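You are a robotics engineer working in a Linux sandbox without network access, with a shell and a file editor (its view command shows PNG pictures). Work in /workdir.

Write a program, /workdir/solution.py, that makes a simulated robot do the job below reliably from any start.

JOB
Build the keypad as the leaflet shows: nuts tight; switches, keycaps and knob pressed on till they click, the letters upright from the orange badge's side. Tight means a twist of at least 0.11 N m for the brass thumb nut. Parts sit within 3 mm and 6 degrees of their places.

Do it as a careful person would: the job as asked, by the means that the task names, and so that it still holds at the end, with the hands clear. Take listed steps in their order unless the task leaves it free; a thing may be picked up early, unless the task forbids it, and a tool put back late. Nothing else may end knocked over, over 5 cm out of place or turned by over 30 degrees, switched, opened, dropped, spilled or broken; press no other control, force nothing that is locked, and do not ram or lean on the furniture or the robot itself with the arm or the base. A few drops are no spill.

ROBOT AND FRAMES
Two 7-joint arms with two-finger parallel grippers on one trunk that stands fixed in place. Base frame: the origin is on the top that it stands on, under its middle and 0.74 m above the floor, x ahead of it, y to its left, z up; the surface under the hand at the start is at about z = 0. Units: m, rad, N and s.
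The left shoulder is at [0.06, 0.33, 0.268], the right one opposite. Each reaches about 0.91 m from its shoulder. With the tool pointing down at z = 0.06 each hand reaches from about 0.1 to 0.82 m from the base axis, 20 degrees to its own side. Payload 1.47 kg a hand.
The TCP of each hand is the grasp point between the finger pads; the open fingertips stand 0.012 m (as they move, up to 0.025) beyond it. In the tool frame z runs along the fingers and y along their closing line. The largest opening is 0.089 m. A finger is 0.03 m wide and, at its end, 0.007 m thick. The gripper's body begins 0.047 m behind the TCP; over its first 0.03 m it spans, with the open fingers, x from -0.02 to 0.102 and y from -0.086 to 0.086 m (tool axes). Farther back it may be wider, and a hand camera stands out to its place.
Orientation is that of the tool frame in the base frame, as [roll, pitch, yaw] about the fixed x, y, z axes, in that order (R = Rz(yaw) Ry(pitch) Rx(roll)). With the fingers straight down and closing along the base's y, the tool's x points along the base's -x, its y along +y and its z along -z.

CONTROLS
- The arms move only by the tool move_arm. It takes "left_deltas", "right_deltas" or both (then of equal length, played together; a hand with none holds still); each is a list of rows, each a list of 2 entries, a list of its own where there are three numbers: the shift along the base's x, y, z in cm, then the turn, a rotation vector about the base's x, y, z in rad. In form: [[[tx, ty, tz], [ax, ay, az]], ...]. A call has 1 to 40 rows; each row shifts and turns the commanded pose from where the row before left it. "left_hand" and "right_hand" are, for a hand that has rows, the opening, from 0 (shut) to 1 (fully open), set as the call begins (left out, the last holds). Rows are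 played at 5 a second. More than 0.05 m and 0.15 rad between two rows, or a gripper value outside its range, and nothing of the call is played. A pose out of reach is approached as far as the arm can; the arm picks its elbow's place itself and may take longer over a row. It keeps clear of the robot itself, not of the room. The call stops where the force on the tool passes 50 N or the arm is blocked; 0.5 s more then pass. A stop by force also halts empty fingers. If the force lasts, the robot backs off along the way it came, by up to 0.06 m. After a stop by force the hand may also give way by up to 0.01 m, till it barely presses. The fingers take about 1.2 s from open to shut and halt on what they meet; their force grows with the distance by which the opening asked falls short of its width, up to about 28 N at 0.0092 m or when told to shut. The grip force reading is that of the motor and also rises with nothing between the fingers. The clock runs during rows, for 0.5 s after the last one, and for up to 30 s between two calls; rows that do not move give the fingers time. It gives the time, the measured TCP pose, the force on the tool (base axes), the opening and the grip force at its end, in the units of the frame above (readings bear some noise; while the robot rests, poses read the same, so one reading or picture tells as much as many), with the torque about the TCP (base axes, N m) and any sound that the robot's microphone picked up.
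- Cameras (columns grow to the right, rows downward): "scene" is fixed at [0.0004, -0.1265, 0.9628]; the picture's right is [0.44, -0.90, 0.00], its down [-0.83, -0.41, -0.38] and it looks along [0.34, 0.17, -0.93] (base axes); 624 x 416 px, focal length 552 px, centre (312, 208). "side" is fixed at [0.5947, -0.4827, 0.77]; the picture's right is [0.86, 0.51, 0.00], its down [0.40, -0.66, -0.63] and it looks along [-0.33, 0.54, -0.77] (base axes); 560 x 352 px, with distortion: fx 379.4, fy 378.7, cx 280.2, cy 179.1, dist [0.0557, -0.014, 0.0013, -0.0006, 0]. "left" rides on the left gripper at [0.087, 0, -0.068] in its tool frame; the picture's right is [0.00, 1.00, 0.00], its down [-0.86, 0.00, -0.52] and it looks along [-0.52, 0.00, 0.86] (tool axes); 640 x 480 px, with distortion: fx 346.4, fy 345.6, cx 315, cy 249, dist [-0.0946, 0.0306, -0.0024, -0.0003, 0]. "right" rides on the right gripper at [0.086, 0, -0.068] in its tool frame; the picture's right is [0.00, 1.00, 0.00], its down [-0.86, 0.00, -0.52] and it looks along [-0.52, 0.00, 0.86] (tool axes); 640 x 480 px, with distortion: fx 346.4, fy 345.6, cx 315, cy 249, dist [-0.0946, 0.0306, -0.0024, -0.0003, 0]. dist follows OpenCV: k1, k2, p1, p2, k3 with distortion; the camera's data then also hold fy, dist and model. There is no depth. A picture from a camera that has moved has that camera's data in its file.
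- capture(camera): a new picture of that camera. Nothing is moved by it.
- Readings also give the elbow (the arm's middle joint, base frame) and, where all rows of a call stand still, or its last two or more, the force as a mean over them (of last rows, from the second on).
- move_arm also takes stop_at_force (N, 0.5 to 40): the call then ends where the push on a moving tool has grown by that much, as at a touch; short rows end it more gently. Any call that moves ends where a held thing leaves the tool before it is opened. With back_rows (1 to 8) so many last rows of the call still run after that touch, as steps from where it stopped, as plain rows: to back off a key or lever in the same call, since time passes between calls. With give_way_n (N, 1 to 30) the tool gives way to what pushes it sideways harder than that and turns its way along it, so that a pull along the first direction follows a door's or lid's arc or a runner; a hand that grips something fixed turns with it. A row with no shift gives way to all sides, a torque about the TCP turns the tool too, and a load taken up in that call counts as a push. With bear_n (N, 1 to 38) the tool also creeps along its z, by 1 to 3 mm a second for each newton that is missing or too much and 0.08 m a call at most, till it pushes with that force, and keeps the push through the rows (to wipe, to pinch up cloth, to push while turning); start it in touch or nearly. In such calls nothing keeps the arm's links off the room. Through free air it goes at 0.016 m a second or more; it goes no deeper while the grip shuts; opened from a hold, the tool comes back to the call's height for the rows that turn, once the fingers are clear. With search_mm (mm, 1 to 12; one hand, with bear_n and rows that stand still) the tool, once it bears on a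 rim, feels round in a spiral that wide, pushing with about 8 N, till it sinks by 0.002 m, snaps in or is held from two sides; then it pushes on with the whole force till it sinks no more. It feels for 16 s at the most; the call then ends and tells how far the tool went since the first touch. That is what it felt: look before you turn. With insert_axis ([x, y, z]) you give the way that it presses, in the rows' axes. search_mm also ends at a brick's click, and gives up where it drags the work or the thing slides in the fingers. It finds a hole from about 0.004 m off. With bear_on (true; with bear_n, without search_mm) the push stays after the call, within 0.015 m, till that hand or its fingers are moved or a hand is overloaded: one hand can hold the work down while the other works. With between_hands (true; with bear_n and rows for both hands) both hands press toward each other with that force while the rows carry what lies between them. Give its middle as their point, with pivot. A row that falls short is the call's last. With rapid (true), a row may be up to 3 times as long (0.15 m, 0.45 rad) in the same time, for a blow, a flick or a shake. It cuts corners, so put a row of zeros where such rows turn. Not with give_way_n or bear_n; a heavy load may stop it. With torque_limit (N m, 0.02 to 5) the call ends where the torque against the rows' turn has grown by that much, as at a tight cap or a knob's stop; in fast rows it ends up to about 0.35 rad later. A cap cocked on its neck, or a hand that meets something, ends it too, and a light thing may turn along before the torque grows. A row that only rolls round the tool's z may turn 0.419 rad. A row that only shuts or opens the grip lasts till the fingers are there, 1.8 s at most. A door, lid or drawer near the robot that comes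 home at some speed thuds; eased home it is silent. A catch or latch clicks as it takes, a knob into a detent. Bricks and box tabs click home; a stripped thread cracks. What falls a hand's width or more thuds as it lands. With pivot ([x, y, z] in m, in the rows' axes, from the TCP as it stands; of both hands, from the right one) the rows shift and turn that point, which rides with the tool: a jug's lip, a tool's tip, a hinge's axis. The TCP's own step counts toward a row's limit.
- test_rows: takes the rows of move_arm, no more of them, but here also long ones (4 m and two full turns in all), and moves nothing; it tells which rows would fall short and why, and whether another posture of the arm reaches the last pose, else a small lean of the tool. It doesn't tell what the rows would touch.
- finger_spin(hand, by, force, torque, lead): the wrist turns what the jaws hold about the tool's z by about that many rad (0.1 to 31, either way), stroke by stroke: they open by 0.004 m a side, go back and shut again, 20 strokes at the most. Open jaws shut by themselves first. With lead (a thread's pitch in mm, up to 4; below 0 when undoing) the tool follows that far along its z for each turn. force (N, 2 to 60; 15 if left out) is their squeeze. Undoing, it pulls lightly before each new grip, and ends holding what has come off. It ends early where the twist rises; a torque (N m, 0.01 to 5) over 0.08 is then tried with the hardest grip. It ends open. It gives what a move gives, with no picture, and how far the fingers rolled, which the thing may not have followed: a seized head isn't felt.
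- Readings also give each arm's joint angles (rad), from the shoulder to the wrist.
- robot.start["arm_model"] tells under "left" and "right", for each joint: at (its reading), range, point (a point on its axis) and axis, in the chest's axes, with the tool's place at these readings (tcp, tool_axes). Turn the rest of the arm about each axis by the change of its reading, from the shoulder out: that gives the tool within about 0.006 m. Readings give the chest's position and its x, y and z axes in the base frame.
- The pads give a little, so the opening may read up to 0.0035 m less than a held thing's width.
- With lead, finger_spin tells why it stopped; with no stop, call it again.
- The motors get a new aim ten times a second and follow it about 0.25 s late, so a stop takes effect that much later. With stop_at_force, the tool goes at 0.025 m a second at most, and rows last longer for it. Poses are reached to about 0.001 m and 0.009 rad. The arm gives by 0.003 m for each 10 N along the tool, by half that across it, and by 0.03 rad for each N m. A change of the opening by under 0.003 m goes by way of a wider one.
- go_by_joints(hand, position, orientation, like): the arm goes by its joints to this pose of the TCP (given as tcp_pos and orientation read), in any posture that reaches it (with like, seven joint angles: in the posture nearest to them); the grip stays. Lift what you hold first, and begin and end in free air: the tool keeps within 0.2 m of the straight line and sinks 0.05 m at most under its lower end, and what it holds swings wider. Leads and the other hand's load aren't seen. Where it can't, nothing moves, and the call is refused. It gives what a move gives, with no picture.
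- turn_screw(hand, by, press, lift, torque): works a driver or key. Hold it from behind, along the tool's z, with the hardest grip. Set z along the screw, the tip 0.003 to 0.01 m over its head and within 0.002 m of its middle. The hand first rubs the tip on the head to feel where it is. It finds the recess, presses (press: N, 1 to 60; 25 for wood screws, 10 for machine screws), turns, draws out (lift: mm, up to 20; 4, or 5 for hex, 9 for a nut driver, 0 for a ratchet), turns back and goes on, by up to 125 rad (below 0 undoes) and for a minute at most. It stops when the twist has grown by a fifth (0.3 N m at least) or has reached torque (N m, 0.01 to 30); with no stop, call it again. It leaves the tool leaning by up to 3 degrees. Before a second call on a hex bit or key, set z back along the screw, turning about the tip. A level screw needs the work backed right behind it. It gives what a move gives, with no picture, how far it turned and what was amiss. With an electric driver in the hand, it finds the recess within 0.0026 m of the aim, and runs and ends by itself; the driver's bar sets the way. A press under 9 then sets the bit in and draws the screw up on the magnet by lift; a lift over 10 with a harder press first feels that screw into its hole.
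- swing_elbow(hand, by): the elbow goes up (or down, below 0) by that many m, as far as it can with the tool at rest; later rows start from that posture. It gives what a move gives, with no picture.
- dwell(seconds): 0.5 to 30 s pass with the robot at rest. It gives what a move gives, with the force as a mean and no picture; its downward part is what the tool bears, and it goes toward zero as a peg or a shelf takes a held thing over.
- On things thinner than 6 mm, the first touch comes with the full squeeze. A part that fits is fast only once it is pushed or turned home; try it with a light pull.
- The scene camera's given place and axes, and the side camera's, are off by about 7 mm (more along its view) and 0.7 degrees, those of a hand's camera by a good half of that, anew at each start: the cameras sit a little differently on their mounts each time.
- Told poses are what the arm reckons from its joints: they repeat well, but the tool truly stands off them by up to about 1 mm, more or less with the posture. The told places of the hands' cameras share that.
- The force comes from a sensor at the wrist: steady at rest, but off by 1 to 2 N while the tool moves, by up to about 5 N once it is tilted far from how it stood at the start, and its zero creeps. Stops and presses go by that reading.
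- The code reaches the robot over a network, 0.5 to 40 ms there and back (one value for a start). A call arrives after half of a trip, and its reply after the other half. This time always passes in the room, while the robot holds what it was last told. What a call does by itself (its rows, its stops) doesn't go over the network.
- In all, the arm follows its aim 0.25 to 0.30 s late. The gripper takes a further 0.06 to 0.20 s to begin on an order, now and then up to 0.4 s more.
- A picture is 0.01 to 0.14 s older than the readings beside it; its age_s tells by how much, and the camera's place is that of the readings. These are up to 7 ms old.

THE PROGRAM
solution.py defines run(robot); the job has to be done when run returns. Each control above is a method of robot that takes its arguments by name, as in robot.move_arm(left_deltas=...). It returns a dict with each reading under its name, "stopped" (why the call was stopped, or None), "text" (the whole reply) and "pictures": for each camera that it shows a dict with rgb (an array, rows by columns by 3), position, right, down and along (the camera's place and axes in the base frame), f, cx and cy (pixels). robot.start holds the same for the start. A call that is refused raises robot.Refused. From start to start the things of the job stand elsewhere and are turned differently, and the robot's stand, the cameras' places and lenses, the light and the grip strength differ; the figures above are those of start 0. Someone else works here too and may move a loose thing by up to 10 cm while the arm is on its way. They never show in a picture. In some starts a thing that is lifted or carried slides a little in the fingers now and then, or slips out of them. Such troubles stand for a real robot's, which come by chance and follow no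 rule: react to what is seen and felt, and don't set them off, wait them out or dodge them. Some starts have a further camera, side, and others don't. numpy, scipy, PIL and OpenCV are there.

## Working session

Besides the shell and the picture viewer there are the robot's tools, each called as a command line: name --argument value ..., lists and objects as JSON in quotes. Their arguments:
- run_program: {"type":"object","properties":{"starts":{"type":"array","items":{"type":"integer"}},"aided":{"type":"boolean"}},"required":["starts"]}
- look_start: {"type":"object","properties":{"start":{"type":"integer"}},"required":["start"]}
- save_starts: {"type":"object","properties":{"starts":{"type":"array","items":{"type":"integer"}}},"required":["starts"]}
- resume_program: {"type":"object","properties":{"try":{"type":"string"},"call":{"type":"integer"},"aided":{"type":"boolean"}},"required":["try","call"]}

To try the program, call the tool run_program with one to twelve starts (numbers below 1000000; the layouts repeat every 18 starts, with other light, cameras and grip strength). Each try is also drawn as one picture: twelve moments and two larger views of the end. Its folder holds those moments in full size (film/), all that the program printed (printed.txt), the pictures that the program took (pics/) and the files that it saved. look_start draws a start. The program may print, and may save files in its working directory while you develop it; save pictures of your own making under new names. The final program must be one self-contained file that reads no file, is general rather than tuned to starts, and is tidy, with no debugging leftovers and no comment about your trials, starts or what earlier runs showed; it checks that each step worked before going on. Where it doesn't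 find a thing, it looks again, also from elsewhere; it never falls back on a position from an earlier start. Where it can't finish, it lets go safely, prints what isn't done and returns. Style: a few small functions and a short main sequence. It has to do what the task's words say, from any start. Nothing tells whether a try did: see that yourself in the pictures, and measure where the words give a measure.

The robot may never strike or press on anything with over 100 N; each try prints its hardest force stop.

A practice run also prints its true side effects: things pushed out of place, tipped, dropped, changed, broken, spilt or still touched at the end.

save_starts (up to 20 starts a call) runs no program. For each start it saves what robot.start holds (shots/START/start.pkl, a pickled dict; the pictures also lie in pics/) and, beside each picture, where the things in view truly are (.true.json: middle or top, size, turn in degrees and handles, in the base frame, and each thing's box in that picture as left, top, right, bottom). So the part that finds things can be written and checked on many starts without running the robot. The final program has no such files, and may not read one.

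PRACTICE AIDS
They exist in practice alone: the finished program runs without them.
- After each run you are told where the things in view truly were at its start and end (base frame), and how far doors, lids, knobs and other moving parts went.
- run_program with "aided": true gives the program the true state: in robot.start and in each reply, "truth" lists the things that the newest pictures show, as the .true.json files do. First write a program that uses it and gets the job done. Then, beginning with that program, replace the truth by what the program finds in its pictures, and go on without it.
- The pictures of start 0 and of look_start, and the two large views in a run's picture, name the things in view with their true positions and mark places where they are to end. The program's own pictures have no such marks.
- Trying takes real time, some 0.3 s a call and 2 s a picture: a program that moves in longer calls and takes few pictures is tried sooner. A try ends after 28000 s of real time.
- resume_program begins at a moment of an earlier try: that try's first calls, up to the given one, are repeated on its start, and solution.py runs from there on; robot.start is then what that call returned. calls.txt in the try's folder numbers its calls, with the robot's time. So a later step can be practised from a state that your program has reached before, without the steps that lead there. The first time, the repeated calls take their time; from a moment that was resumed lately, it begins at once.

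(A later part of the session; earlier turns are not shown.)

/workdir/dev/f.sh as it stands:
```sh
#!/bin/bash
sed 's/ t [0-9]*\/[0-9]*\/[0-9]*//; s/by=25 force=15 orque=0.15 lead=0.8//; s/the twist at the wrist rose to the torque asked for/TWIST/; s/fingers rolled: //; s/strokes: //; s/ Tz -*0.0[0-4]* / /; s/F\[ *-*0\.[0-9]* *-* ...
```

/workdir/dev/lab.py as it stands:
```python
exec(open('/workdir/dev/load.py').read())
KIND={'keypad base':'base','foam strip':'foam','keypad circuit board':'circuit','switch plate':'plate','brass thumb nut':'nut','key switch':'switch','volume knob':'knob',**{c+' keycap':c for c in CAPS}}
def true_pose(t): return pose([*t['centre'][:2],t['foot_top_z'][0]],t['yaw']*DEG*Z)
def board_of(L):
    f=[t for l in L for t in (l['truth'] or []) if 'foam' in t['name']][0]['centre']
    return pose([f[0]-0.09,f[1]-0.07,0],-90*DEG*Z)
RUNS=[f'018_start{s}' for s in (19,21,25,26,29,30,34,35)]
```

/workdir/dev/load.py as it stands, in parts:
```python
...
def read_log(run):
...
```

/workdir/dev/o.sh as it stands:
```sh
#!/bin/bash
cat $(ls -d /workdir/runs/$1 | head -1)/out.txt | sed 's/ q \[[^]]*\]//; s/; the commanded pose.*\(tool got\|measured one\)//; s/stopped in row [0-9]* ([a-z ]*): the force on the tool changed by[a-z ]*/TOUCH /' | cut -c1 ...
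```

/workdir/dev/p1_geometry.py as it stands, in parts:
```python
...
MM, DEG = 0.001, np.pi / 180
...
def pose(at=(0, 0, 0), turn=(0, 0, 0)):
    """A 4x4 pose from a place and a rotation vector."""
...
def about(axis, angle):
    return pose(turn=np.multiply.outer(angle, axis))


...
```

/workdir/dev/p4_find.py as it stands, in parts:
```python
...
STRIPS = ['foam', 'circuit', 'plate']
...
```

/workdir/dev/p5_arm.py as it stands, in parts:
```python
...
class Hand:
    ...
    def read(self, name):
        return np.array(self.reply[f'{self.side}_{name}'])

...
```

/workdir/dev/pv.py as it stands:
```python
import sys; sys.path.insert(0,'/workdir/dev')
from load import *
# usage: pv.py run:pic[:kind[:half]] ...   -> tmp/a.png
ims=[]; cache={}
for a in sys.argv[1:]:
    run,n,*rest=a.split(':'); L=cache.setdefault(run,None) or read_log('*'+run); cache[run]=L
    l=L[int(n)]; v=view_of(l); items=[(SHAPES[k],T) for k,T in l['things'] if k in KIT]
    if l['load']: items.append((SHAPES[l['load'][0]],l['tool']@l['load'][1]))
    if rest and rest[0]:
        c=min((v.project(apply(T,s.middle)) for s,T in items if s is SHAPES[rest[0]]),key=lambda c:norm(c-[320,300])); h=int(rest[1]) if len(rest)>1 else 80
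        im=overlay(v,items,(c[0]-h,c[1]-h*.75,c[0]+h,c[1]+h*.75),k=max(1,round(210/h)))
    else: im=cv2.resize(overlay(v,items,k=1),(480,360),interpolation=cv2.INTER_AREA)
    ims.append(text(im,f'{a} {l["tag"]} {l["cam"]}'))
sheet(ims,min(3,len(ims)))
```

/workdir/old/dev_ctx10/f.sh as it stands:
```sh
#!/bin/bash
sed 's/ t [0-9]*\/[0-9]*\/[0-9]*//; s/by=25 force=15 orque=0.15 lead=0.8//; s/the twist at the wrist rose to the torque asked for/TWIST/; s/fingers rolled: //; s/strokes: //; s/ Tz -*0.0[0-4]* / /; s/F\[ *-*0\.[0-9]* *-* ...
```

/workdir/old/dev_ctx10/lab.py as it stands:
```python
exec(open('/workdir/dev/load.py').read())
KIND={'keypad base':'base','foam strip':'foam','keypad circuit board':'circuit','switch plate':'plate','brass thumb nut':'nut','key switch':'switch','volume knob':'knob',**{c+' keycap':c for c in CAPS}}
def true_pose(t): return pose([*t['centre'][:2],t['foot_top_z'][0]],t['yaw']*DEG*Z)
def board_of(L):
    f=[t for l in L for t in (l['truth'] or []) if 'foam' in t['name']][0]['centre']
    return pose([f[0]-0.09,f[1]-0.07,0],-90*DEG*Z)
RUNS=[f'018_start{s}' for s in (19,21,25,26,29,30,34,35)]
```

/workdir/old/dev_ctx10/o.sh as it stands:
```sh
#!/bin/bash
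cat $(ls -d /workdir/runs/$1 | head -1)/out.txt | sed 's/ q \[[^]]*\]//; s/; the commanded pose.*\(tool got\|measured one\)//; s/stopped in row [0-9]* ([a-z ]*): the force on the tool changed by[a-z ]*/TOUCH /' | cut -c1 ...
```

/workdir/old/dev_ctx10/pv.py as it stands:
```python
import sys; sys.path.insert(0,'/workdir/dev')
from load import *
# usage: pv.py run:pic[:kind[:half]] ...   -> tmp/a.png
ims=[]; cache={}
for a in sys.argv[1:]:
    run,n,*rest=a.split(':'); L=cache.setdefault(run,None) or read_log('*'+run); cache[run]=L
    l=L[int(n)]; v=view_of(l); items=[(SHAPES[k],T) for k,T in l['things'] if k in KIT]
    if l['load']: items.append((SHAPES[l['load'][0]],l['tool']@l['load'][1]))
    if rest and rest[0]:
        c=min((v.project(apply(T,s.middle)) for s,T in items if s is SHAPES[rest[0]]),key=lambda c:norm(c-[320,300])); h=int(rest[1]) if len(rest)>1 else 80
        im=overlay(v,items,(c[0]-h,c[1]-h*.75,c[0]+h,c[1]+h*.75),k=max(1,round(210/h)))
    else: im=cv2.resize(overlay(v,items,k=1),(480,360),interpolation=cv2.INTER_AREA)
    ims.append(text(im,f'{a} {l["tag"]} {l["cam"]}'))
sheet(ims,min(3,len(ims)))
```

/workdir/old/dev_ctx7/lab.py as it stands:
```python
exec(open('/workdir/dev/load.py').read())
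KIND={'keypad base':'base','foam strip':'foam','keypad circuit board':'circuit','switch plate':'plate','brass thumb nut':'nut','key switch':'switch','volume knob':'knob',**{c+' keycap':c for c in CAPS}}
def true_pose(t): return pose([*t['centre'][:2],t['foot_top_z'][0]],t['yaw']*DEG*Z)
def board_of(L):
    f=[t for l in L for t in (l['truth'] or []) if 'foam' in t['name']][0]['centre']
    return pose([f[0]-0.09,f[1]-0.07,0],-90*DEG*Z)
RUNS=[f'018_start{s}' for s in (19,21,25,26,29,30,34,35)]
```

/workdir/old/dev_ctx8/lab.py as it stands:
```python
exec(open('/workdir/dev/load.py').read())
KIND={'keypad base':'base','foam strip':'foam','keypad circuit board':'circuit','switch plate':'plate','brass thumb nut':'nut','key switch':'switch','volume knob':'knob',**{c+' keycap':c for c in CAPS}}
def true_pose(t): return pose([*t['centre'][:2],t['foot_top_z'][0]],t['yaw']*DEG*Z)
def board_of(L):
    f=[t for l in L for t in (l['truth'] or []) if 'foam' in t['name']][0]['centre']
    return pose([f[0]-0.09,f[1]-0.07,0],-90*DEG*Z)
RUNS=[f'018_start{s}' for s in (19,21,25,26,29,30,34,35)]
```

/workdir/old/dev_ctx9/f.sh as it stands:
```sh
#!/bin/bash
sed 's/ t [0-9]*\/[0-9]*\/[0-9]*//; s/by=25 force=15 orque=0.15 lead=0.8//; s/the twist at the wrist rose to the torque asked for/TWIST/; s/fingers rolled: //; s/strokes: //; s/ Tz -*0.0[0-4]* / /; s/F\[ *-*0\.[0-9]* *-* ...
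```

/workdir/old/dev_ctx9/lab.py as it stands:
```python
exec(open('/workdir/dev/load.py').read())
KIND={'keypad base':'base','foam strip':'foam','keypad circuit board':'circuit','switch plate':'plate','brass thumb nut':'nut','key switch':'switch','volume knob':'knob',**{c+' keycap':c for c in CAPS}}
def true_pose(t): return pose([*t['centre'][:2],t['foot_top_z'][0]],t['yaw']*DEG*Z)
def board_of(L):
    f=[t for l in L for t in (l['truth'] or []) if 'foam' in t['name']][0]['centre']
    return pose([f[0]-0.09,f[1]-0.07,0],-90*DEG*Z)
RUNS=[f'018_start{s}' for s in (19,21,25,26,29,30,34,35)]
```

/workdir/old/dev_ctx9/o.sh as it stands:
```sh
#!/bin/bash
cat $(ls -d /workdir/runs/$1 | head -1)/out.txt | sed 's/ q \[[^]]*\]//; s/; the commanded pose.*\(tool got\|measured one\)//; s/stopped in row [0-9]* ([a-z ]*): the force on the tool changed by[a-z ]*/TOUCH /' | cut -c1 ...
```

```bash
cd /workdir; dev/o.sh 037_start130 | dev/f.sh 175 | sed -n '/== STEP foam/,/Trying again: the foam does/p' | tail -n +14 | grep -v 'mo . .*w 42.[0-9] $' | head -60; echo; grep -h 'FASTEN lay_on' runs/03[47]*/out.txt | awk '{print $NF}' | sort | uniq -c
```

```text
 #26 go r [ 299.4 -299.8 270. ] y-20 l0 w 88.8 
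 #28 go r [ 279.9 -360. 269.9] y-180 l-0 w 88.8 
 #30 go r [ 230.8 -100.5 269.9] y-180 l0 w 88.8 
 SURVEY base(315,0) foam(413,70) circuit(412,-150) plate(334,238) white(296,-254) yellow(278,-208) blue(425,-333) red(260,-317) green(131,-148) nut(221,298) switch(245,144) nu
 #32 go r [322.1 -0.4 127.7] y-180 l0 w 88.8 
 #34 go r [311.6 6.2 127.4] y-60 l0 w 88.8 
 inspect base pic 9 share 0.62 col 1.73 [315.1 0.6 6.7] yaw -89.9 tilt 0.8 ERR [ 0.2 0.6 -2. ] dy 0.1 tt 0
 #36 go r [409.3 75.1 125.4] y-60 l0 w 88.8 
 #38 go r [419.8 69.6 125.6] y-180 l-0 w 88.8 
 inspect foam pic 11 share 0.75 col 1.48 [412.8 70.4 16. ] yaw -90.1 tilt 3.0 ERR [-0.3 0.4 -1.4] dy -0.1 tt 0
 #40 go r [409.9 69.8 86.8] y-90 l-0 w 88.8 
 GRASP foam right hold [ 0. 0. 21.5] w 42
 follow foam pic 12 share 0.89 moved [-0.4 0.1 0.1] [-0. 0.1 -0. ] ERR [-0.2 0.8 -1.3] dy -0.1 tt 0
 #42 mo r [410.3 70.5 57.6] y-90 l-0 _hand=0.551 w 48.9 
 #43 mo r [411.3 70.5 36.7] y-90 l-0 force=4 w 48.9 
 follow foam pic 13 share 0.87 moved [0.5 0.3 0.4] [-0. 0.1 0. ] ERR [ 0. 0.3 -0.9] dy -0.0 tt 0
 #47 go r [315. 0.3 91.8] y-90 l0 w 42.0 
 bring foam pic 14 share 0.86 moved [ 0. -0.4 -0.9] [-0.1 0.2 0.1] ERR [ 0. -0. -0.7] dy 0.2 tt 5
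 bring foam pic 15 share 0.88 moved [ 0. -0.3 -0.8] [-0.1 0.2 0.1] ERR [-0.7 0.1 -0.6] dy 0.2 tt 5
 #56 mo r [317.4 0.8 48.6] y-89 l0 force=4 w 42.0 TOUCH 
 FASTEN lay_on gap 22.0 -> 9.1 False
 #58 go r [317.6 1.1 91.9] y-89 l-0 w 42.0 
 bring foam pic 16 share 0.56 moved [ 0.1 -0.1 0.2] [-0. -3.4 -0.2] ERR [-0.2 0.9 -1.6] dy -0.3 tt 7
 bring foam pic 17 share 0.60 moved [-0. -0.1 0.3] [ 0. -3.4 -0.3] ERR [-0.1 0.5 -1.1] dy -0.2 tt 7
 #67 mo r [317. -0.3 47.6] y-89 l4 force=4 F[0. 0.1 1.1] w 42.0 TOUCH 
 FASTEN lay_on gap 20.6 -> 8.2 False
 #69 go r [317. -2. 91.8] y-89 l4 w 42.0 
 bring foam pic 18 share 0.89 moved [0. 0.2 1.4] [-0.1 -5.1 0.2] ERR [-0.3 0.5 -0.5] dy -0.3 tt 7
 bring foam pic 19 share 0.55 moved [ 0.2 -0.5 -1.8] [ 0. -2.6 -0.3] ERR [-0.5 -0. -3.6] dy -0.9 tt 7
 #78 mo r [318.2 -1. 50.5] y-89 l7 force=4 w 42.0 TOUCH 
 FASTEN lay_on gap 21.2 -> 9.3 False
Trying again: the foam does not go into its place.

     42 False
     53 True
```

```bash
cd /workdir; for d in runs/034_* runs/037_*; do echo -n "$(basename $d): "; grep -E 'FASTEN lay_on|GRASP (foam|circuit|plate)' $d/out.txt | awk '/GRASP/{k=substr($2,1,1) substr($3,1,1) "w" $NF; next} {printf "%s:%s%s ", k, $6, ($NF=="True"?"":"!")}' | cut -c1-200; echo; done
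```

```text
034_start102: frw42:2.9 clw12:0.2 plw42:0.2 

034_start108: flw42:5.7 clw12:0.1 plw42:0.2 

034_start111: frw42:3.2 crw42:4.1 prw42:0.6 

034_start113: flw42:3.8 crw12:0.0 prw42:-0.1 

034_start115: frw42:3.4 crw42:2.4 prw42:8.9! prw42:9.7! prw42:-0.1 

034_start116: frw42:3.5 crw42:2.2 

034_start117: flw42:15.1! flw42:15.4! flw42:14.8! flw42:0.2 clw42:3.0 plw42:6.0! 

034_start119: flw42:3.5 crw12:0.1 plw42:0.8 

034_start121: frw42:2.6 crw42:1.4 plw42:9.5! plw42:0.7 

034_start124: frw42:3.3 crw42:4.3 plw42:-0.4 

037_start126: flw42:4.4 crw12:10.0! crw12:0.2 prw42:10.5! prw42:10.6! prw42:10.1! prw42:10.4! prw42:10.7! prw42:10.2! plw42:11.6! plw42:11.9! plw42:11.5! plw42:10.9! plw42:10.7! plw42:10.5! plw42:10.7! plw42:10.5! 

037_start128: flw42:2.6 crw12:1.3 plw42:-0.3 

037_start130: frw42:9.1! frw42:8.2! frw42:9.3! flw42:0.8 clw12:10.9! clw12:0.1 plw42:10.3! plw42:10.1! plw42:10.6! plw42:10.9! plw42:11.0! plw42:11.1! plw42:11.5! plw42:11.5! plw42:11.5! 

037_start132: frw42:2.7 clw12:0.2 plw42:9.7! plw42:-0.0 

037_start134: frw42:3.0 clw12:0.6 prw42:0.5 

037_start135: flw42:1.0 clw42:4.5 

037_start138: frw42:4.6 crw12:11.7! crw12:11.1! crw12:11.7! crw12:10.5! crw12:2.8 

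037_start140: frw42:14.0! frw42:3.6 crw12:0.3 prw42:3.3 

037_start142: frw42:4.1 clw12:0.7 plw42:0.6 

037_start143: frw42:0.2 crw12:0.1 
```

```bash
cd /workdir; cat > tmp/k1.py <<'EOF'
exec(open('/workdir/tmp/y2.py').read().split("if __name__")[0])
import re
for d in sorted(glob.glob('/workdir/runs/03[47]_*')):
    run=os.path.basename(d); L=read_log(run); res=[l.split()[-1]+l.split()[-2] for l in open(d+'/out.txt') if 'FASTEN lay_on' in l]
    lines=open(d+'/out.txt').read().split('\n'); out=[]
    for i,l in enumerate(L[:-2]):
        if l['tag']=='bring' and L[i+1]['tag']=='bring' and L[i+1]['call']-l['call']==2 and l['load'][0] in STRIPS:
            K0=[T for k,T in l['things'] if k=='base'][0]; K1=[T for k,T in L[i+2]['things'] if k=='base'][0]
            t=[t for m in L[max(0,i-8):i+3] for t in m['truth'] if t['name']=='keypad base'][-1]
            if abs(t['centre'][2]-0.022)>0.009: continue
            Kt=pose([*t['centre'][:2],K0[2,3]])@about(Z,t['yaw']*DEG)
            j=[n for n,x in enumerate(lines) if f'pic {i+1} ' in x and 'bring' in x]
            r=next((x for x in lines[j[0]:] if 'FASTEN' in x or 'Trying' in x),'') if j else ''
            def f(K): e=inv(Kt)@K; return f'{e[0,3]*1e3:4.1f} {e[1,3]*1e3:4.1f} z{K[2,3]*1e3:4.1f} {np.arctan2(e[1,0],e[0,0])/DEG:4.1f}'
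            if len(out)<5: out.append(f'  {l["load"][0][:3]} {l["cam"][0]} p{i} [{f(K0)}] -> [{f(K1)}] '+' '.join(r.split()[-2:]))
    print(run); print('\n'.join(out))
EOF
python3 tmp/k1.py
```

```text
034_start102
  foa r p14 [-1.2 -0.2 z 8.8 -0.0] -> [-1.4  0.1 z 9.1 -0.1] 2.9 True
  cir l p21 [-1.4  0.1 z 9.1 -0.1] -> [-0.7  0.4 z 9.0 -0.2] 0.2 True
  pla l p28 [-0.7  0.4 z 9.0 -0.2] -> [-0.5 -0.0 z 8.9  0.1] 0.2 True
034_start108
  foa l p14 [-0.3 -0.6 z 8.4  0.0] -> [-0.6  0.5 z 8.4  0.0] 5.7 True
  cir l p21 [-0.6  0.5 z 8.4  0.0] -> [-0.2  0.3 z 8.3 -0.1] 0.1 True
  pla l p42 [-0.5 -0.4 z 8.4 -0.1] -> [-0.8  0.1 z 8.3 -0.2] 0.2 True
034_start111
  foa r p14 [ 0.5 -0.1 z 8.3 -0.4] -> [-0.6  0.1 z 8.4 -0.3] 3.2 True
  cir r p21 [-0.6  0.1 z 8.4 -0.3] -> [ 0.6 -0.1 z 8.6 -0.4] 4.1 True
  pla r p28 [ 0.6 -0.1 z 8.6 -0.4] -> [ 0.6  0.2 z 8.7 -0.4] 0.6 True
034_start113
  foa l p36 [ 0.3 -0.0 z 8.4 -0.1] -> [-0.2 -0.2 z 8.5 -0.3] 3.8 True
  cir r p43 [-0.2 -0.2 z 8.5 -0.3] -> [ 0.9 -0.0 z 8.2 -0.2] 0.0 True
  pla r p50 [ 0.9 -0.0 z 8.2 -0.2] -> [ 0.2 -0.4 z 8.2 -0.3] -0.1 True
034_start115
  foa r p14 [-0.9  0.2 z 8.1  0.1] -> [ 0.1  0.0 z 8.3  0.0] 3.4 True
  cir r p21 [ 0.1  0.0 z 8.3  0.0] -> [ 0.4  0.1 z 8.2  0.1] 2.4 True
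  pla r p40 [ 0.4  0.1 z 8.2  0.1] -> [-0.9  0.3 z 8.4  0.1] 8.9 False
  pla r p42 [-0.9  0.3 z 8.4  0.1] -> [-1.1  0.2 z 8.6 -0.0] 9.7 False
  pla r p44 [-1.1  0.2 z 8.6 -0.0] -> [-0.8  0.1 z 8.4  0.1] -0.1 True
034_start116
  foa r p14 [ 0.2 -0.1 z 8.1  0.0] -> [ 0.0 -0.1 z 8.2  0.1] 3.5 True
  cir r p21 [ 0.0 -0.1 z 8.2  0.1] -> [ 0.7  0.1 z 8.2  0.0] 2.2 True
034_start117
  foa l p14 [-0.3 -0.4 z 7.5 -0.2] -> [-0.4  0.1 z 7.8  0.1] 15.1 False
  foa l p16 [-0.4  0.1 z 7.8  0.1] -> [-0.6  0.5 z 7.9  0.2] 15.4 False
  foa l p18 [-0.6  0.5 z 7.9  0.2] -> [-0.4  0.1 z 8.0 -0.1] 14.8 False
  foa l p46 [ 0.0  0.1 z 8.4 -0.2] -> [-0.7  0.2 z 8.4 -0.1] 0.2 True
  cir l p53 [-0.7  0.2 z 8.4 -0.1] -> [ 0.2  0.2 z 8.6 -0.4] 3.0 True
034_start119
  foa l p26 [-0.1  0.5 z 7.8 -0.0] -> [-0.5  0.3 z 8.1 -0.1] 3.5 True
  cir r p33 [-0.5  0.3 z 8.1 -0.1] -> [-0.9  0.7 z 8.0 -0.2] 0.1 True
  pla l p40 [-0.9  0.7 z 8.0 -0.2] -> [-0.4 -0.3 z 8.3  0.1] 0.8 True
034_start121
  foa r p24 [-0.5  0.7 z 8.9 -0.4] -> [-0.1  0.1 z 8.6 -0.3] 2.6 True
  cir r p31 [-0.1  0.1 z 8.6 -0.3] -> [ 0.1  0.6 z 8.4 -0.3] 1.4 True
  pla l p38 [ 0.1  0.6 z 8.4 -0.3] -> [ 0.6  1.0 z 7.8 -0.4] 9.5 False
  pla l p40 [ 0.6  1.0 z 7.8 -0.4] -> [ 0.4  0.8 z 7.6 -0.3] 0.7 True
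034_start124
  foa r p14 [-1.6 -0.1 z 8.7  0.1] -> [-0.6  0.1 z 8.9 -0.0] 3.3 True
  cir r p21 [-0.6  0.1 z 8.9 -0.0] -> [-0.8  0.2 z 8.9  0.1] 4.3 True
  pla l p28 [-0.8  0.2 z 8.9  0.1] -> [-0.5  0.1 z 8.5  0.1] -0.4 True
037_start126
  foa l p14 [-0.1 -0.6 z 7.9  0.3] -> [ 0.9  0.1 z 8.1  0.4] 4.4 True
  cir r p37 [ 0.9  0.1 z 8.1  0.4] -> [-0.4 -0.7 z 8.2  0.2] 10.0 False
  cir r p39 [-0.4 -0.7 z 8.2  0.2] -> [-0.2 -0.4 z 8.3  0.1] 0.2 True
  pla r p123 [-0.3  0.1 z 7.9  0.4] -> [ 0.4 -0.5 z 8.0  0.5] 10.5 False
  pla r p125 [ 0.4 -0.5 z 8.0  0.5] -> [ 0.4 -0.5 z 8.1  0.5] 10.6 False
037_start128
  foa l p14 [-0.5 -0.1 z 8.2 -0.0] -> [-0.6 -0.0 z 8.3  0.0] 2.6 True
  cir r p37 [-0.6 -0.0 z 8.3  0.0] -> [ 0.1  0.7 z 8.4 -0.3] 1.3 True
  pla l p122 [-0.0 -0.8 z 8.3 -0.0] -> [-0.4 -0.5 z 8.3 -0.1] -0.3 True
037_start130
  foa r p14 [-0.6  0.1 z 6.7  0.1] -> [-0.6  0.4 z 6.8  0.9] 9.1 False
  foa r p16 [-0.6  0.4 z 6.8  0.9] -> [-0.7  0.7 z 7.0  0.6] 8.2 False
  foa r p18 [-0.7  0.7 z 7.0  0.6] -> [-0.7  0.9 z 7.1  0.8] 9.3 False
  foa l p40 [ 0.0 -0.2 z 7.2  0.0] -> [ 0.6 -0.3 z 7.5  0.1] 0.8 True
  cir l p63 [ 0.6 -0.3 z 7.5  0.1] -> [ 0.4  0.2 z 7.7  0.1] 10.9 False
037_start132
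  foa r p14 [ 0.1  0.0 z 8.0  0.0] -> [-0.1 -0.0 z 8.2 -0.2] 2.7 True
  cir l p59 [ 1.9 -0.0 z 8.2 -0.2] -> [ 0.3 -0.3 z 8.4  0.2] 0.2 True
  pla l p138 [ 0.3 -0.3 z 8.4  0.2] -> [-0.4 -0.3 z 8.2  0.3] 9.7 False
  pla l p140 [-0.4 -0.3 z 8.2  0.3] -> [-0.6 -0.2 z 8.3  0.3] -0.0 True
037_start134
  foa r p14 [-0.8 -0.9 z 8.4  0.1] -> [-0.9 -0.1 z 8.3  0.1] 3.0 True
  cir l p37 [-0.9 -0.1 z 8.3  0.1] -> [-0.7  0.3 z 8.5  0.0] 0.6 True
  pla r p179 [-0.7  0.3 z 8.5  0.0] -> [-1.1  0.2 z 8.2  0.1] 0.5 True
037_start135
  foa l p20 [-0.5 -0.0 z 8.4 -0.1] -> [-0.4 -0.1 z 8.5 -0.1] 1.0 True
  cir l p27 [-0.4 -0.1 z 8.5 -0.1] -> [-0.3 -0.2 z 8.3 -0.2] 4.5 True
037_start138
  foa r p14 [-0.8 -0.4 z 7.4  0.2] -> [ 0.9 -0.3 z 7.8  0.0] 4.6 True
  cir r p41 [ 0.9 -0.3 z 7.8  0.0] -> [-1.1 -1.1 z 7.8  0.5] 11.7 False
  cir r p43 [-1.1 -1.1 z 7.8  0.5] -> [-0.9 -1.1 z 7.8  0.5] 11.1 False
  cir r p45 [-0.9 -1.1 z 7.8  0.5] -> [-0.8 -1.1 z 7.8  0.5] 11.7 False
  cir r p53 [-0.6 -0.5 z 7.1  0.3] -> [ 0.5 -0.4 z 7.8  0.1] 10.5 False
037_start140
  foa r p14 [ 0.5 -0.7 z 7.6  0.0] -> [ 0.7 -0.4 z 7.6  0.4] 14.0 False
  foa r p16 [ 0.7 -0.4 z 7.6  0.4] -> [ 0.6 -0.3 z 7.5  0.3] 3.6 True
  cir r p101 [ 0.6 -0.3 z 7.5  0.3] -> [ 0.3 -0.9 z 7.3  0.0] 0.3 True
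  pla r p182 [ 0.3 -0.9 z 7.3  0.3] -> [ 0.1 -0.9 z 7.6  0.0] 3.3 True
037_start142
  foa r p14 [-0.2 -0.1 z 7.8  0.0] -> [-0.4 -0.2 z 8.1 -0.0] 4.1 True
  cir l p59 [-0.4 -0.2 z 8.1 -0.0] -> [ 0.5  0.0 z 8.2  0.1] 0.7 True
  pla l p150 [ 0.5  0.0 z 8.2  0.1] -> [ 0.4  0.3 z 8.3  0.0] 0.6 True
037_start143
  foa r p20 [-1.0  0.0 z 8.4  0.0] -> [-0.6  0.2 z 8.4  0.0] 0.2 True
  cir r p32 [-0.7  0.5 z 8.5  0.1] -> [-0.4  0.3 z 8.3  0.1] 0.1 True
```

```bash
cd /workdir; for s in 130 134 132 142; do echo "## $s"; dev/o.sh 037_start$s | dev/f.sh 125 | grep -A9 'SHOVE' | grep -E 'SHOVE|force=[48]' | sed 's/stopped.*//' | head -16; done; echo; grep -h -B3 'did not get hold' runs/037*/out.txt | grep -E '_hand=0\.[23]|follow' | sed 's/ q \[[^]]*\]//' | dev/f.sh 120
```

```text
## 130
 SHOVE foam [ -8. -74. -1.5] yaw 0.3 tilt 0.1
 SHOVE plate [ -1.9 -25. 12.2] yaw 0.0 tilt 37.5
 #397 mo l [275.6 121.8 33.2] y-90 l-0 force=4 w 0.0 
 #398 mo l [275.1 111.8 33.1] y-90 l0 force=8 w 0.0 TOUCH 
 SHOVE plate [ 1.2 -26.1 11.5] yaw 0.4 tilt 35.8
 #427 mo l [ 275.1 -121.5 33. ] y-90 l-0 force=4 w 0.0 
 #428 mo l [ 275.3 -107.5 33.6] y-90 l-0 force=8 w 0.0 TOUCH 
## 134
 SHOVE plate [ 8.2 -49.4 6.2] yaw -1.6 tilt 4.0
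 #226 mo r [ 218.5 -127. 32.3] y88 l-0 force=4 w 0.0 
 #227 mo r [ 218.8 -118.8 32.6] y88 l-0 force=8 w 0.0 TOUCH 
 SHOVE plate [ 3.3 -49.5 6.5] yaw -1.6 tilt 4.1
 #256 mo r [ 218.1 -122.3 32.3] y88 l0 force=4 w 0.0 
 #257 mo r [ 218.3 -110. 32.7] y88 l0 force=8 w 0.0 TOUCH 
 SHOVE plate [ -3.9 -49.5 6.6] yaw -1.5 tilt 4.3
 #286 mo r [ 212.4 -115.1 32.6] y88 l0 force=4 w 0.0 
 #287 mo r [ 213. -105.2 32.3] y88 l-0 force=8 w 0.0 TOUCH 
 SHOVE plate [ -8.7 -49.4 6.7] yaw -1.7 tilt 4.2
 #316 mo r [ 212.3 -110.5 32.3] y88 l-0 force=4 w 0.0 
 #317 mo r [ 212.3 -108.7 32.4] y88 l-0 force=8 w 0.0 TOUCH 
 SHOVE plate [ -8.9 -49.5 6.8] yaw -1.7 tilt 4.5
 #346 mo r [ 213. -109.7 32.3] y-181 l0 force=4 w 0.0 
 #347 mo r [212. -90.1 32.3] y-181 l0 force=8 w 0.0 TOUCH 
## 132
 SHOVE circuit [-2.1 26.6 -1.5] yaw -179.9 tilt 0.2
 #100 mo l [360.2 72.1 32.2] y-90 l0 force=4 w 0.0 
 #101 mo l [359.7 56.6 32.2] y-90 l0 force=8 F[0.2 1.4 0.3] w 0.0 TOUCH 
 SHOVE circuit [ 4.4 30.1 6.5] yaw 180.0 tilt 20.1
 #129 mo r [ 350.3 -174.8 36.1] y-90 l-0 force=4 w 0.0 
 #130 mo r [ 350.1 -162.1 35.9] y-91 l-0 force=8 w 0.0 TOUCH 
## 142
 SHOVE circuit [-37.8 21.5 -0.7] yaw -0.1 tilt 0.1
 #102 mo l [355.1 108.2 32.5] y-90 l0 force=4 w 0.0 TOUCH 
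 #103 mo l [355.1 76.4 32.7] y-90 l0 force=8 w 0.0 TOUCH 
 SHOVE circuit [-13.7 32.8 5.7] yaw 0.0 tilt 0.3
 #131 mo r [ 359.8 -155.9 32.4] y-90 l-0 force=4 F[0.7 0.5 1.5] w 0.0 TOUCH 
 #132 mo r [359.6 -95.3 32.7] y-90 l-0 force=8 w 0.0 

 follow plate pic 57 share 0.91 moved [-0.1 -0.1 -0.1] [-0.1 0.1 0. ] ERR [-0.3 -0.6 -0.3] dy -0.3 tt 16
 #192 mo r [367.2 49.9 41.7] y-268 l-1 _hand=0.337 F[ 0.2 -0.1 4.5] w 30.0 
 follow plate pic 142 share 0.84 moved [-0. -0.4 -0.2] [-0. -0. -0.1] ERR [-0.7 1.7 0.7] dy -0.2 tt 36
 #430 mo r [236.5 121.5 33.2] y-90 l0 _hand=0.28 F[-1.1 1.5 1.7] w 25.6 
 follow plate pic 146 share 0.92 moved [ 0.2 -0. 0.2] [-0. -0.1 0.2] ERR [-0.4 0.7 -0.3] dy 0.1 tt 36
 #443 mo r [237.1 121.1 32.9] y90 l-1 _hand=0.28 F[ 0.3 -0.6 4.7] w 25.6 
 follow plate pic 150 share 0.92 moved [ 0.4 -0.4 -0.1] [ 0.1 0. -0.1] ERR [ 0.2 -0.9 -0.1] dy 0.0 tt 37
 #457 mo l [236.5 119.6 35.4] y-90 l-0 _hand=0.302 F[-1.7 0.6 2.3] w 27.2 
 follow plate pic 77 share 0.98 moved [0. 0.2 0.1] [-0. -0. -0.1] ERR [-0.1 0.9 0. ] dy 0.1 tt 24
 #240 mo r [268.7 -77.7 44.4] y-90 l0 _hand=0.341 F[ 1.5 -5.7 22.2] Tz 0.05 w 33.6 
 follow plate pic 81 share 0.88 moved [-0.2 -0.2 0.1] [0.1 0. 0. ] ERR [ 0.5 -0.1 0.5] dy -0.1 tt 17
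 #254 mo l [267.3 -79.7 44.8] y-270 l0 _hand=0.337 F[ 2.1 3.2 13.9] Tz -0.09 w 31.6 
 follow plate pic 109 share 0.97 moved [-0.1 -0. -0.2] [ 0. -0. 0.] ERR [ 0.9 -0.7 0.5] dy 0.1 tt 38
 #335 mo l [ 282. -136.2 45.9] y-270 l0 _hand=0.332 F[-1.4 4.3 10.7] Tz -0.1 w 32.4 
```

```bash
cd /workdir; dev/o.sh 037_start140 | dev/f.sh 150 | grep -E 'DROP|inspect circuit|SHOVE|GRASP|STEP' | sed 's/ pic / p/; s/share /s/; s/ col [0-9.]*//' | sed -n '3,34p'; echo; grep -h 'confirm' runs/03[47]*/out.txt | awk '{print substr($2,1,1) $6}' | sort | tr '\n' ' '
```

```text
== STEP circuit call 71 t 200
 inspect circuit p20 s0.84 [ 362.2 -150.6 15.5] yaw -90.1 tilt 0.1 ERR [-0.8 -0.6 -2. ] dy -0.1 tt 0
 GRASP circuit right hold [-0. -0. 21.] w 42
 DROP circuit at [ 0.8 20. 64.8] yaw -0.0 tilt 0.1
 inspect circuit p32 s0.41 [ 287.6 -132. 36.6] yaw -90.7 tilt 0.1 ERR [-8.4 1. 17.1] dy 0.3 tt 40
 inspect circuit p42 s0.79 [ 284.3 -132.7 8.5] yaw 89.2 tilt 7.9 ERR [-10.4 0.3 -11.1] dy -179.8 tt 40
 SHOVE circuit [-0.1 19.7 1.3] yaw 179.8 tilt 6.8
 inspect circuit p52 s0.71 [ 285.5 -133.3 8.3] yaw 89.1 tilt 5.7 ERR [ -9.6 -0.3 -11.2] dy -179.9 tt 40
 SHOVE circuit [ 0.4 20.8 1.2] yaw 179.8 tilt 4.6
 inspect circuit p54 s0.68 [ 285.5 -134.1 9.1] yaw 89.1 tilt 6.6 ERR [ -9.4 -1.1 -10.5] dy -179.9 tt 40
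 SHOVE circuit [ 1.2 20.8 1.9] yaw 179.8 tilt 5.5
 inspect circuit p56 s0.68 [ 285.4 -134.3 9.3] yaw 89.1 tilt 6.9 ERR [ -9.5 -1.3 -10.3] dy -179.9 tt 40
 SHOVE circuit [ 1.4 20.7 2.1] yaw 179.8 tilt 5.8
 inspect circuit p66 s0.75 [ 284.6 -135.5 7.2] yaw 89.2 tilt 0.0 ERR [-11.4 -2.5 -12.3] dy -179.8 tt 40
 SHOVE circuit [ 2.6 20. 0. ] yaw 179.9 tilt 1.1
 inspect circuit p68 s0.74 [ 284.4 -131.2 7.5] yaw 89.2 tilt 0.1 ERR [-11.6 1.8 -12. ] dy -179.8 tt 40
 SHOVE circuit [-1.7 19.7 0.3] yaw 179.9 tilt 1.0
 inspect circuit p70 s0.76 [ 284.7 -133.5 8.7] yaw 89.1 tilt 6.7 ERR [-10.2 -0.5 -10.9] dy -179.9 tt 40
 SHOVE circuit [ 0.6 20. 1.5] yaw 179.8 tilt 5.6
 inspect circuit p80 s0.65 [ 286.1 -132.6 12.1] yaw 89.1 tilt 15.9 ERR [-7.3 0.4 -7.7] dy -179.9 tt 40
 SHOVE circuit [-0.3 21.3 5. ] yaw 179.8 tilt 14.8
 inspect circuit p82 s0.66 [ 286.2 -134.3 12.8] yaw 89.1 tilt 17.1 ERR [-7. -1.4 -7.1] dy -179.9 tt 40
 SHOVE circuit [ 1.4 21.4 5.6] yaw 179.8 tilt 16.0
 inspect circuit p84 s0.60 [ 286.4 -133.4 13.4] yaw 89.1 tilt 18.9 ERR [-6.5 -0.5 -6.6] dy -179.9 tt 40
 SHOVE circuit [ 0.6 21.6 6.3] yaw 179.8 tilt 17.9
 inspect circuit p94 s0.83 [ 288.6 -133.5 20.8] yaw -90.8 tilt 39.9 ERR [-1.3 -0.6 -0.9] dy 0.2 tt 40
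 GRASP circuit right hold [-49. 0. 26.5] w 12
 inspect circuit p98 s0.79 [209.3 80.6 6.6] yaw -90.0 tilt 0.2 ERR [ 0.4 -1.4 -1.9] dy -0.0 tt 0
 GRASP circuit right hold [49. 0. 26.5] w 12
== STEP plate call 277 t 974
 GRASP plate left hold [ 0. 0. 23.5] w 42
 DROP plate at [ 4.4 -29. 65.9] yaw 0.1 tilt 0.2

c0.49 c0.77 c0.83 c0.84 c0.84 c0.85 c0.86 c0.87 c0.87 c0.88 c0.89 c0.89 c0.90 c0.91 c0.91 c0.91 c0.92 c0.93 c0.94 c0.95 f0.94 f0.97 f0.97 f0.98 f1.00 f1.00 f1.00 f1.00 f1.00 f1.00 f1.00 f1.00 f1.00 f1.00 f1.00 f1.00 f1.00 f1.00 f1.00 f1.00 p0.86 p0.86 p0.88 p0.89 p0.90 p0.90 p0.91 p0.92 p0.94 p0.95 p0.95 p0.95 p1.00 
```

```bash
cd /workdir; dev/o.sh 037_start134 | dev/f.sh 130 | grep -B6 -A3 -m1 'SHOVE'; grep -m2 -A9 'SHOVE' runs/037_start134/out.txt | grep 'force=8' | cut -c1-400; n=$(grep -B8 -m1 SHOVE runs/037_start134/out.txt | grep 'inspect plate' | awk '{print $4}'); m=$(grep -B8 -m1 'SHOVE plate' runs/037_start130/out.txt | grep 'inspect plate' | awk '{print $4}'); python3 dev/pv.py 037_start134:$n 037_start134:$((n-1)) 037_start130:$m
```

```text
 #216 go l [219.7 89.6 270.1] y-180 l0 w 88.8 
 SURVEY base(265,1) plate(216,-7) nut(319,-18) white(110,52) switch(136,163) blue(305,-139) knob(300,-214) yellow(76,-200) switch(
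 #218 go l [222.9 -6.9 126.2] y-180 l-0 w 88.8 
 #220 go l [212.8 -14.2 126.7] y60 l-0 w 88.8 
 inspect plate pic 69 share 0.93 col 1.34 [215.8 -7.5 14.7] yaw -91.6 tilt 3.9 ERR [-0.1 -0.7 0.2] dy 0.4 tt 4
 SHIFT plate [215.8 -7.5 14.7] yaw -91.6 tilt 3.9
 SHOVE plate [ 8.2 -49.4 6.2] yaw -1.6 tilt 4.0
 #222 go l [269.9 400.2 460. ] y-225 l-0 w 88.8 
 #223 go r [ 218.4 -127.4 82.5] y88 l0 w 88.8 
 follow plate pic 70 share 0.92 moved [-0.8 0. 0.1] [0. 0.1 0.2] ERR [-0.1 0.1 0.4] dy 0.6 tt 4
    #227 mo r [ 218.8 -118.8   32.6] y88 l-0 force=8 F[ 0.3  0.3 -0.1] Tz 0.0 w 0.0 q [0.86, -0.23, 0.08, 2.97, 0.05, 0.4, 2.48] t 374/679/47 stopped in row 4 (right hand): the force on the tool changed by as much as  
    #257 mo r [ 218.3 -110.    32.7] y88 l0 force=8 F[ 0.4  0.1 -0.2] Tz 0.01 w 0.0 q [0.87, -0.21, 0.09, 2.95, 0.05, 0.39, 2.51] t 434/781/60 stopped in row 5 (right hand): the force on the tool changed by as much as  
```

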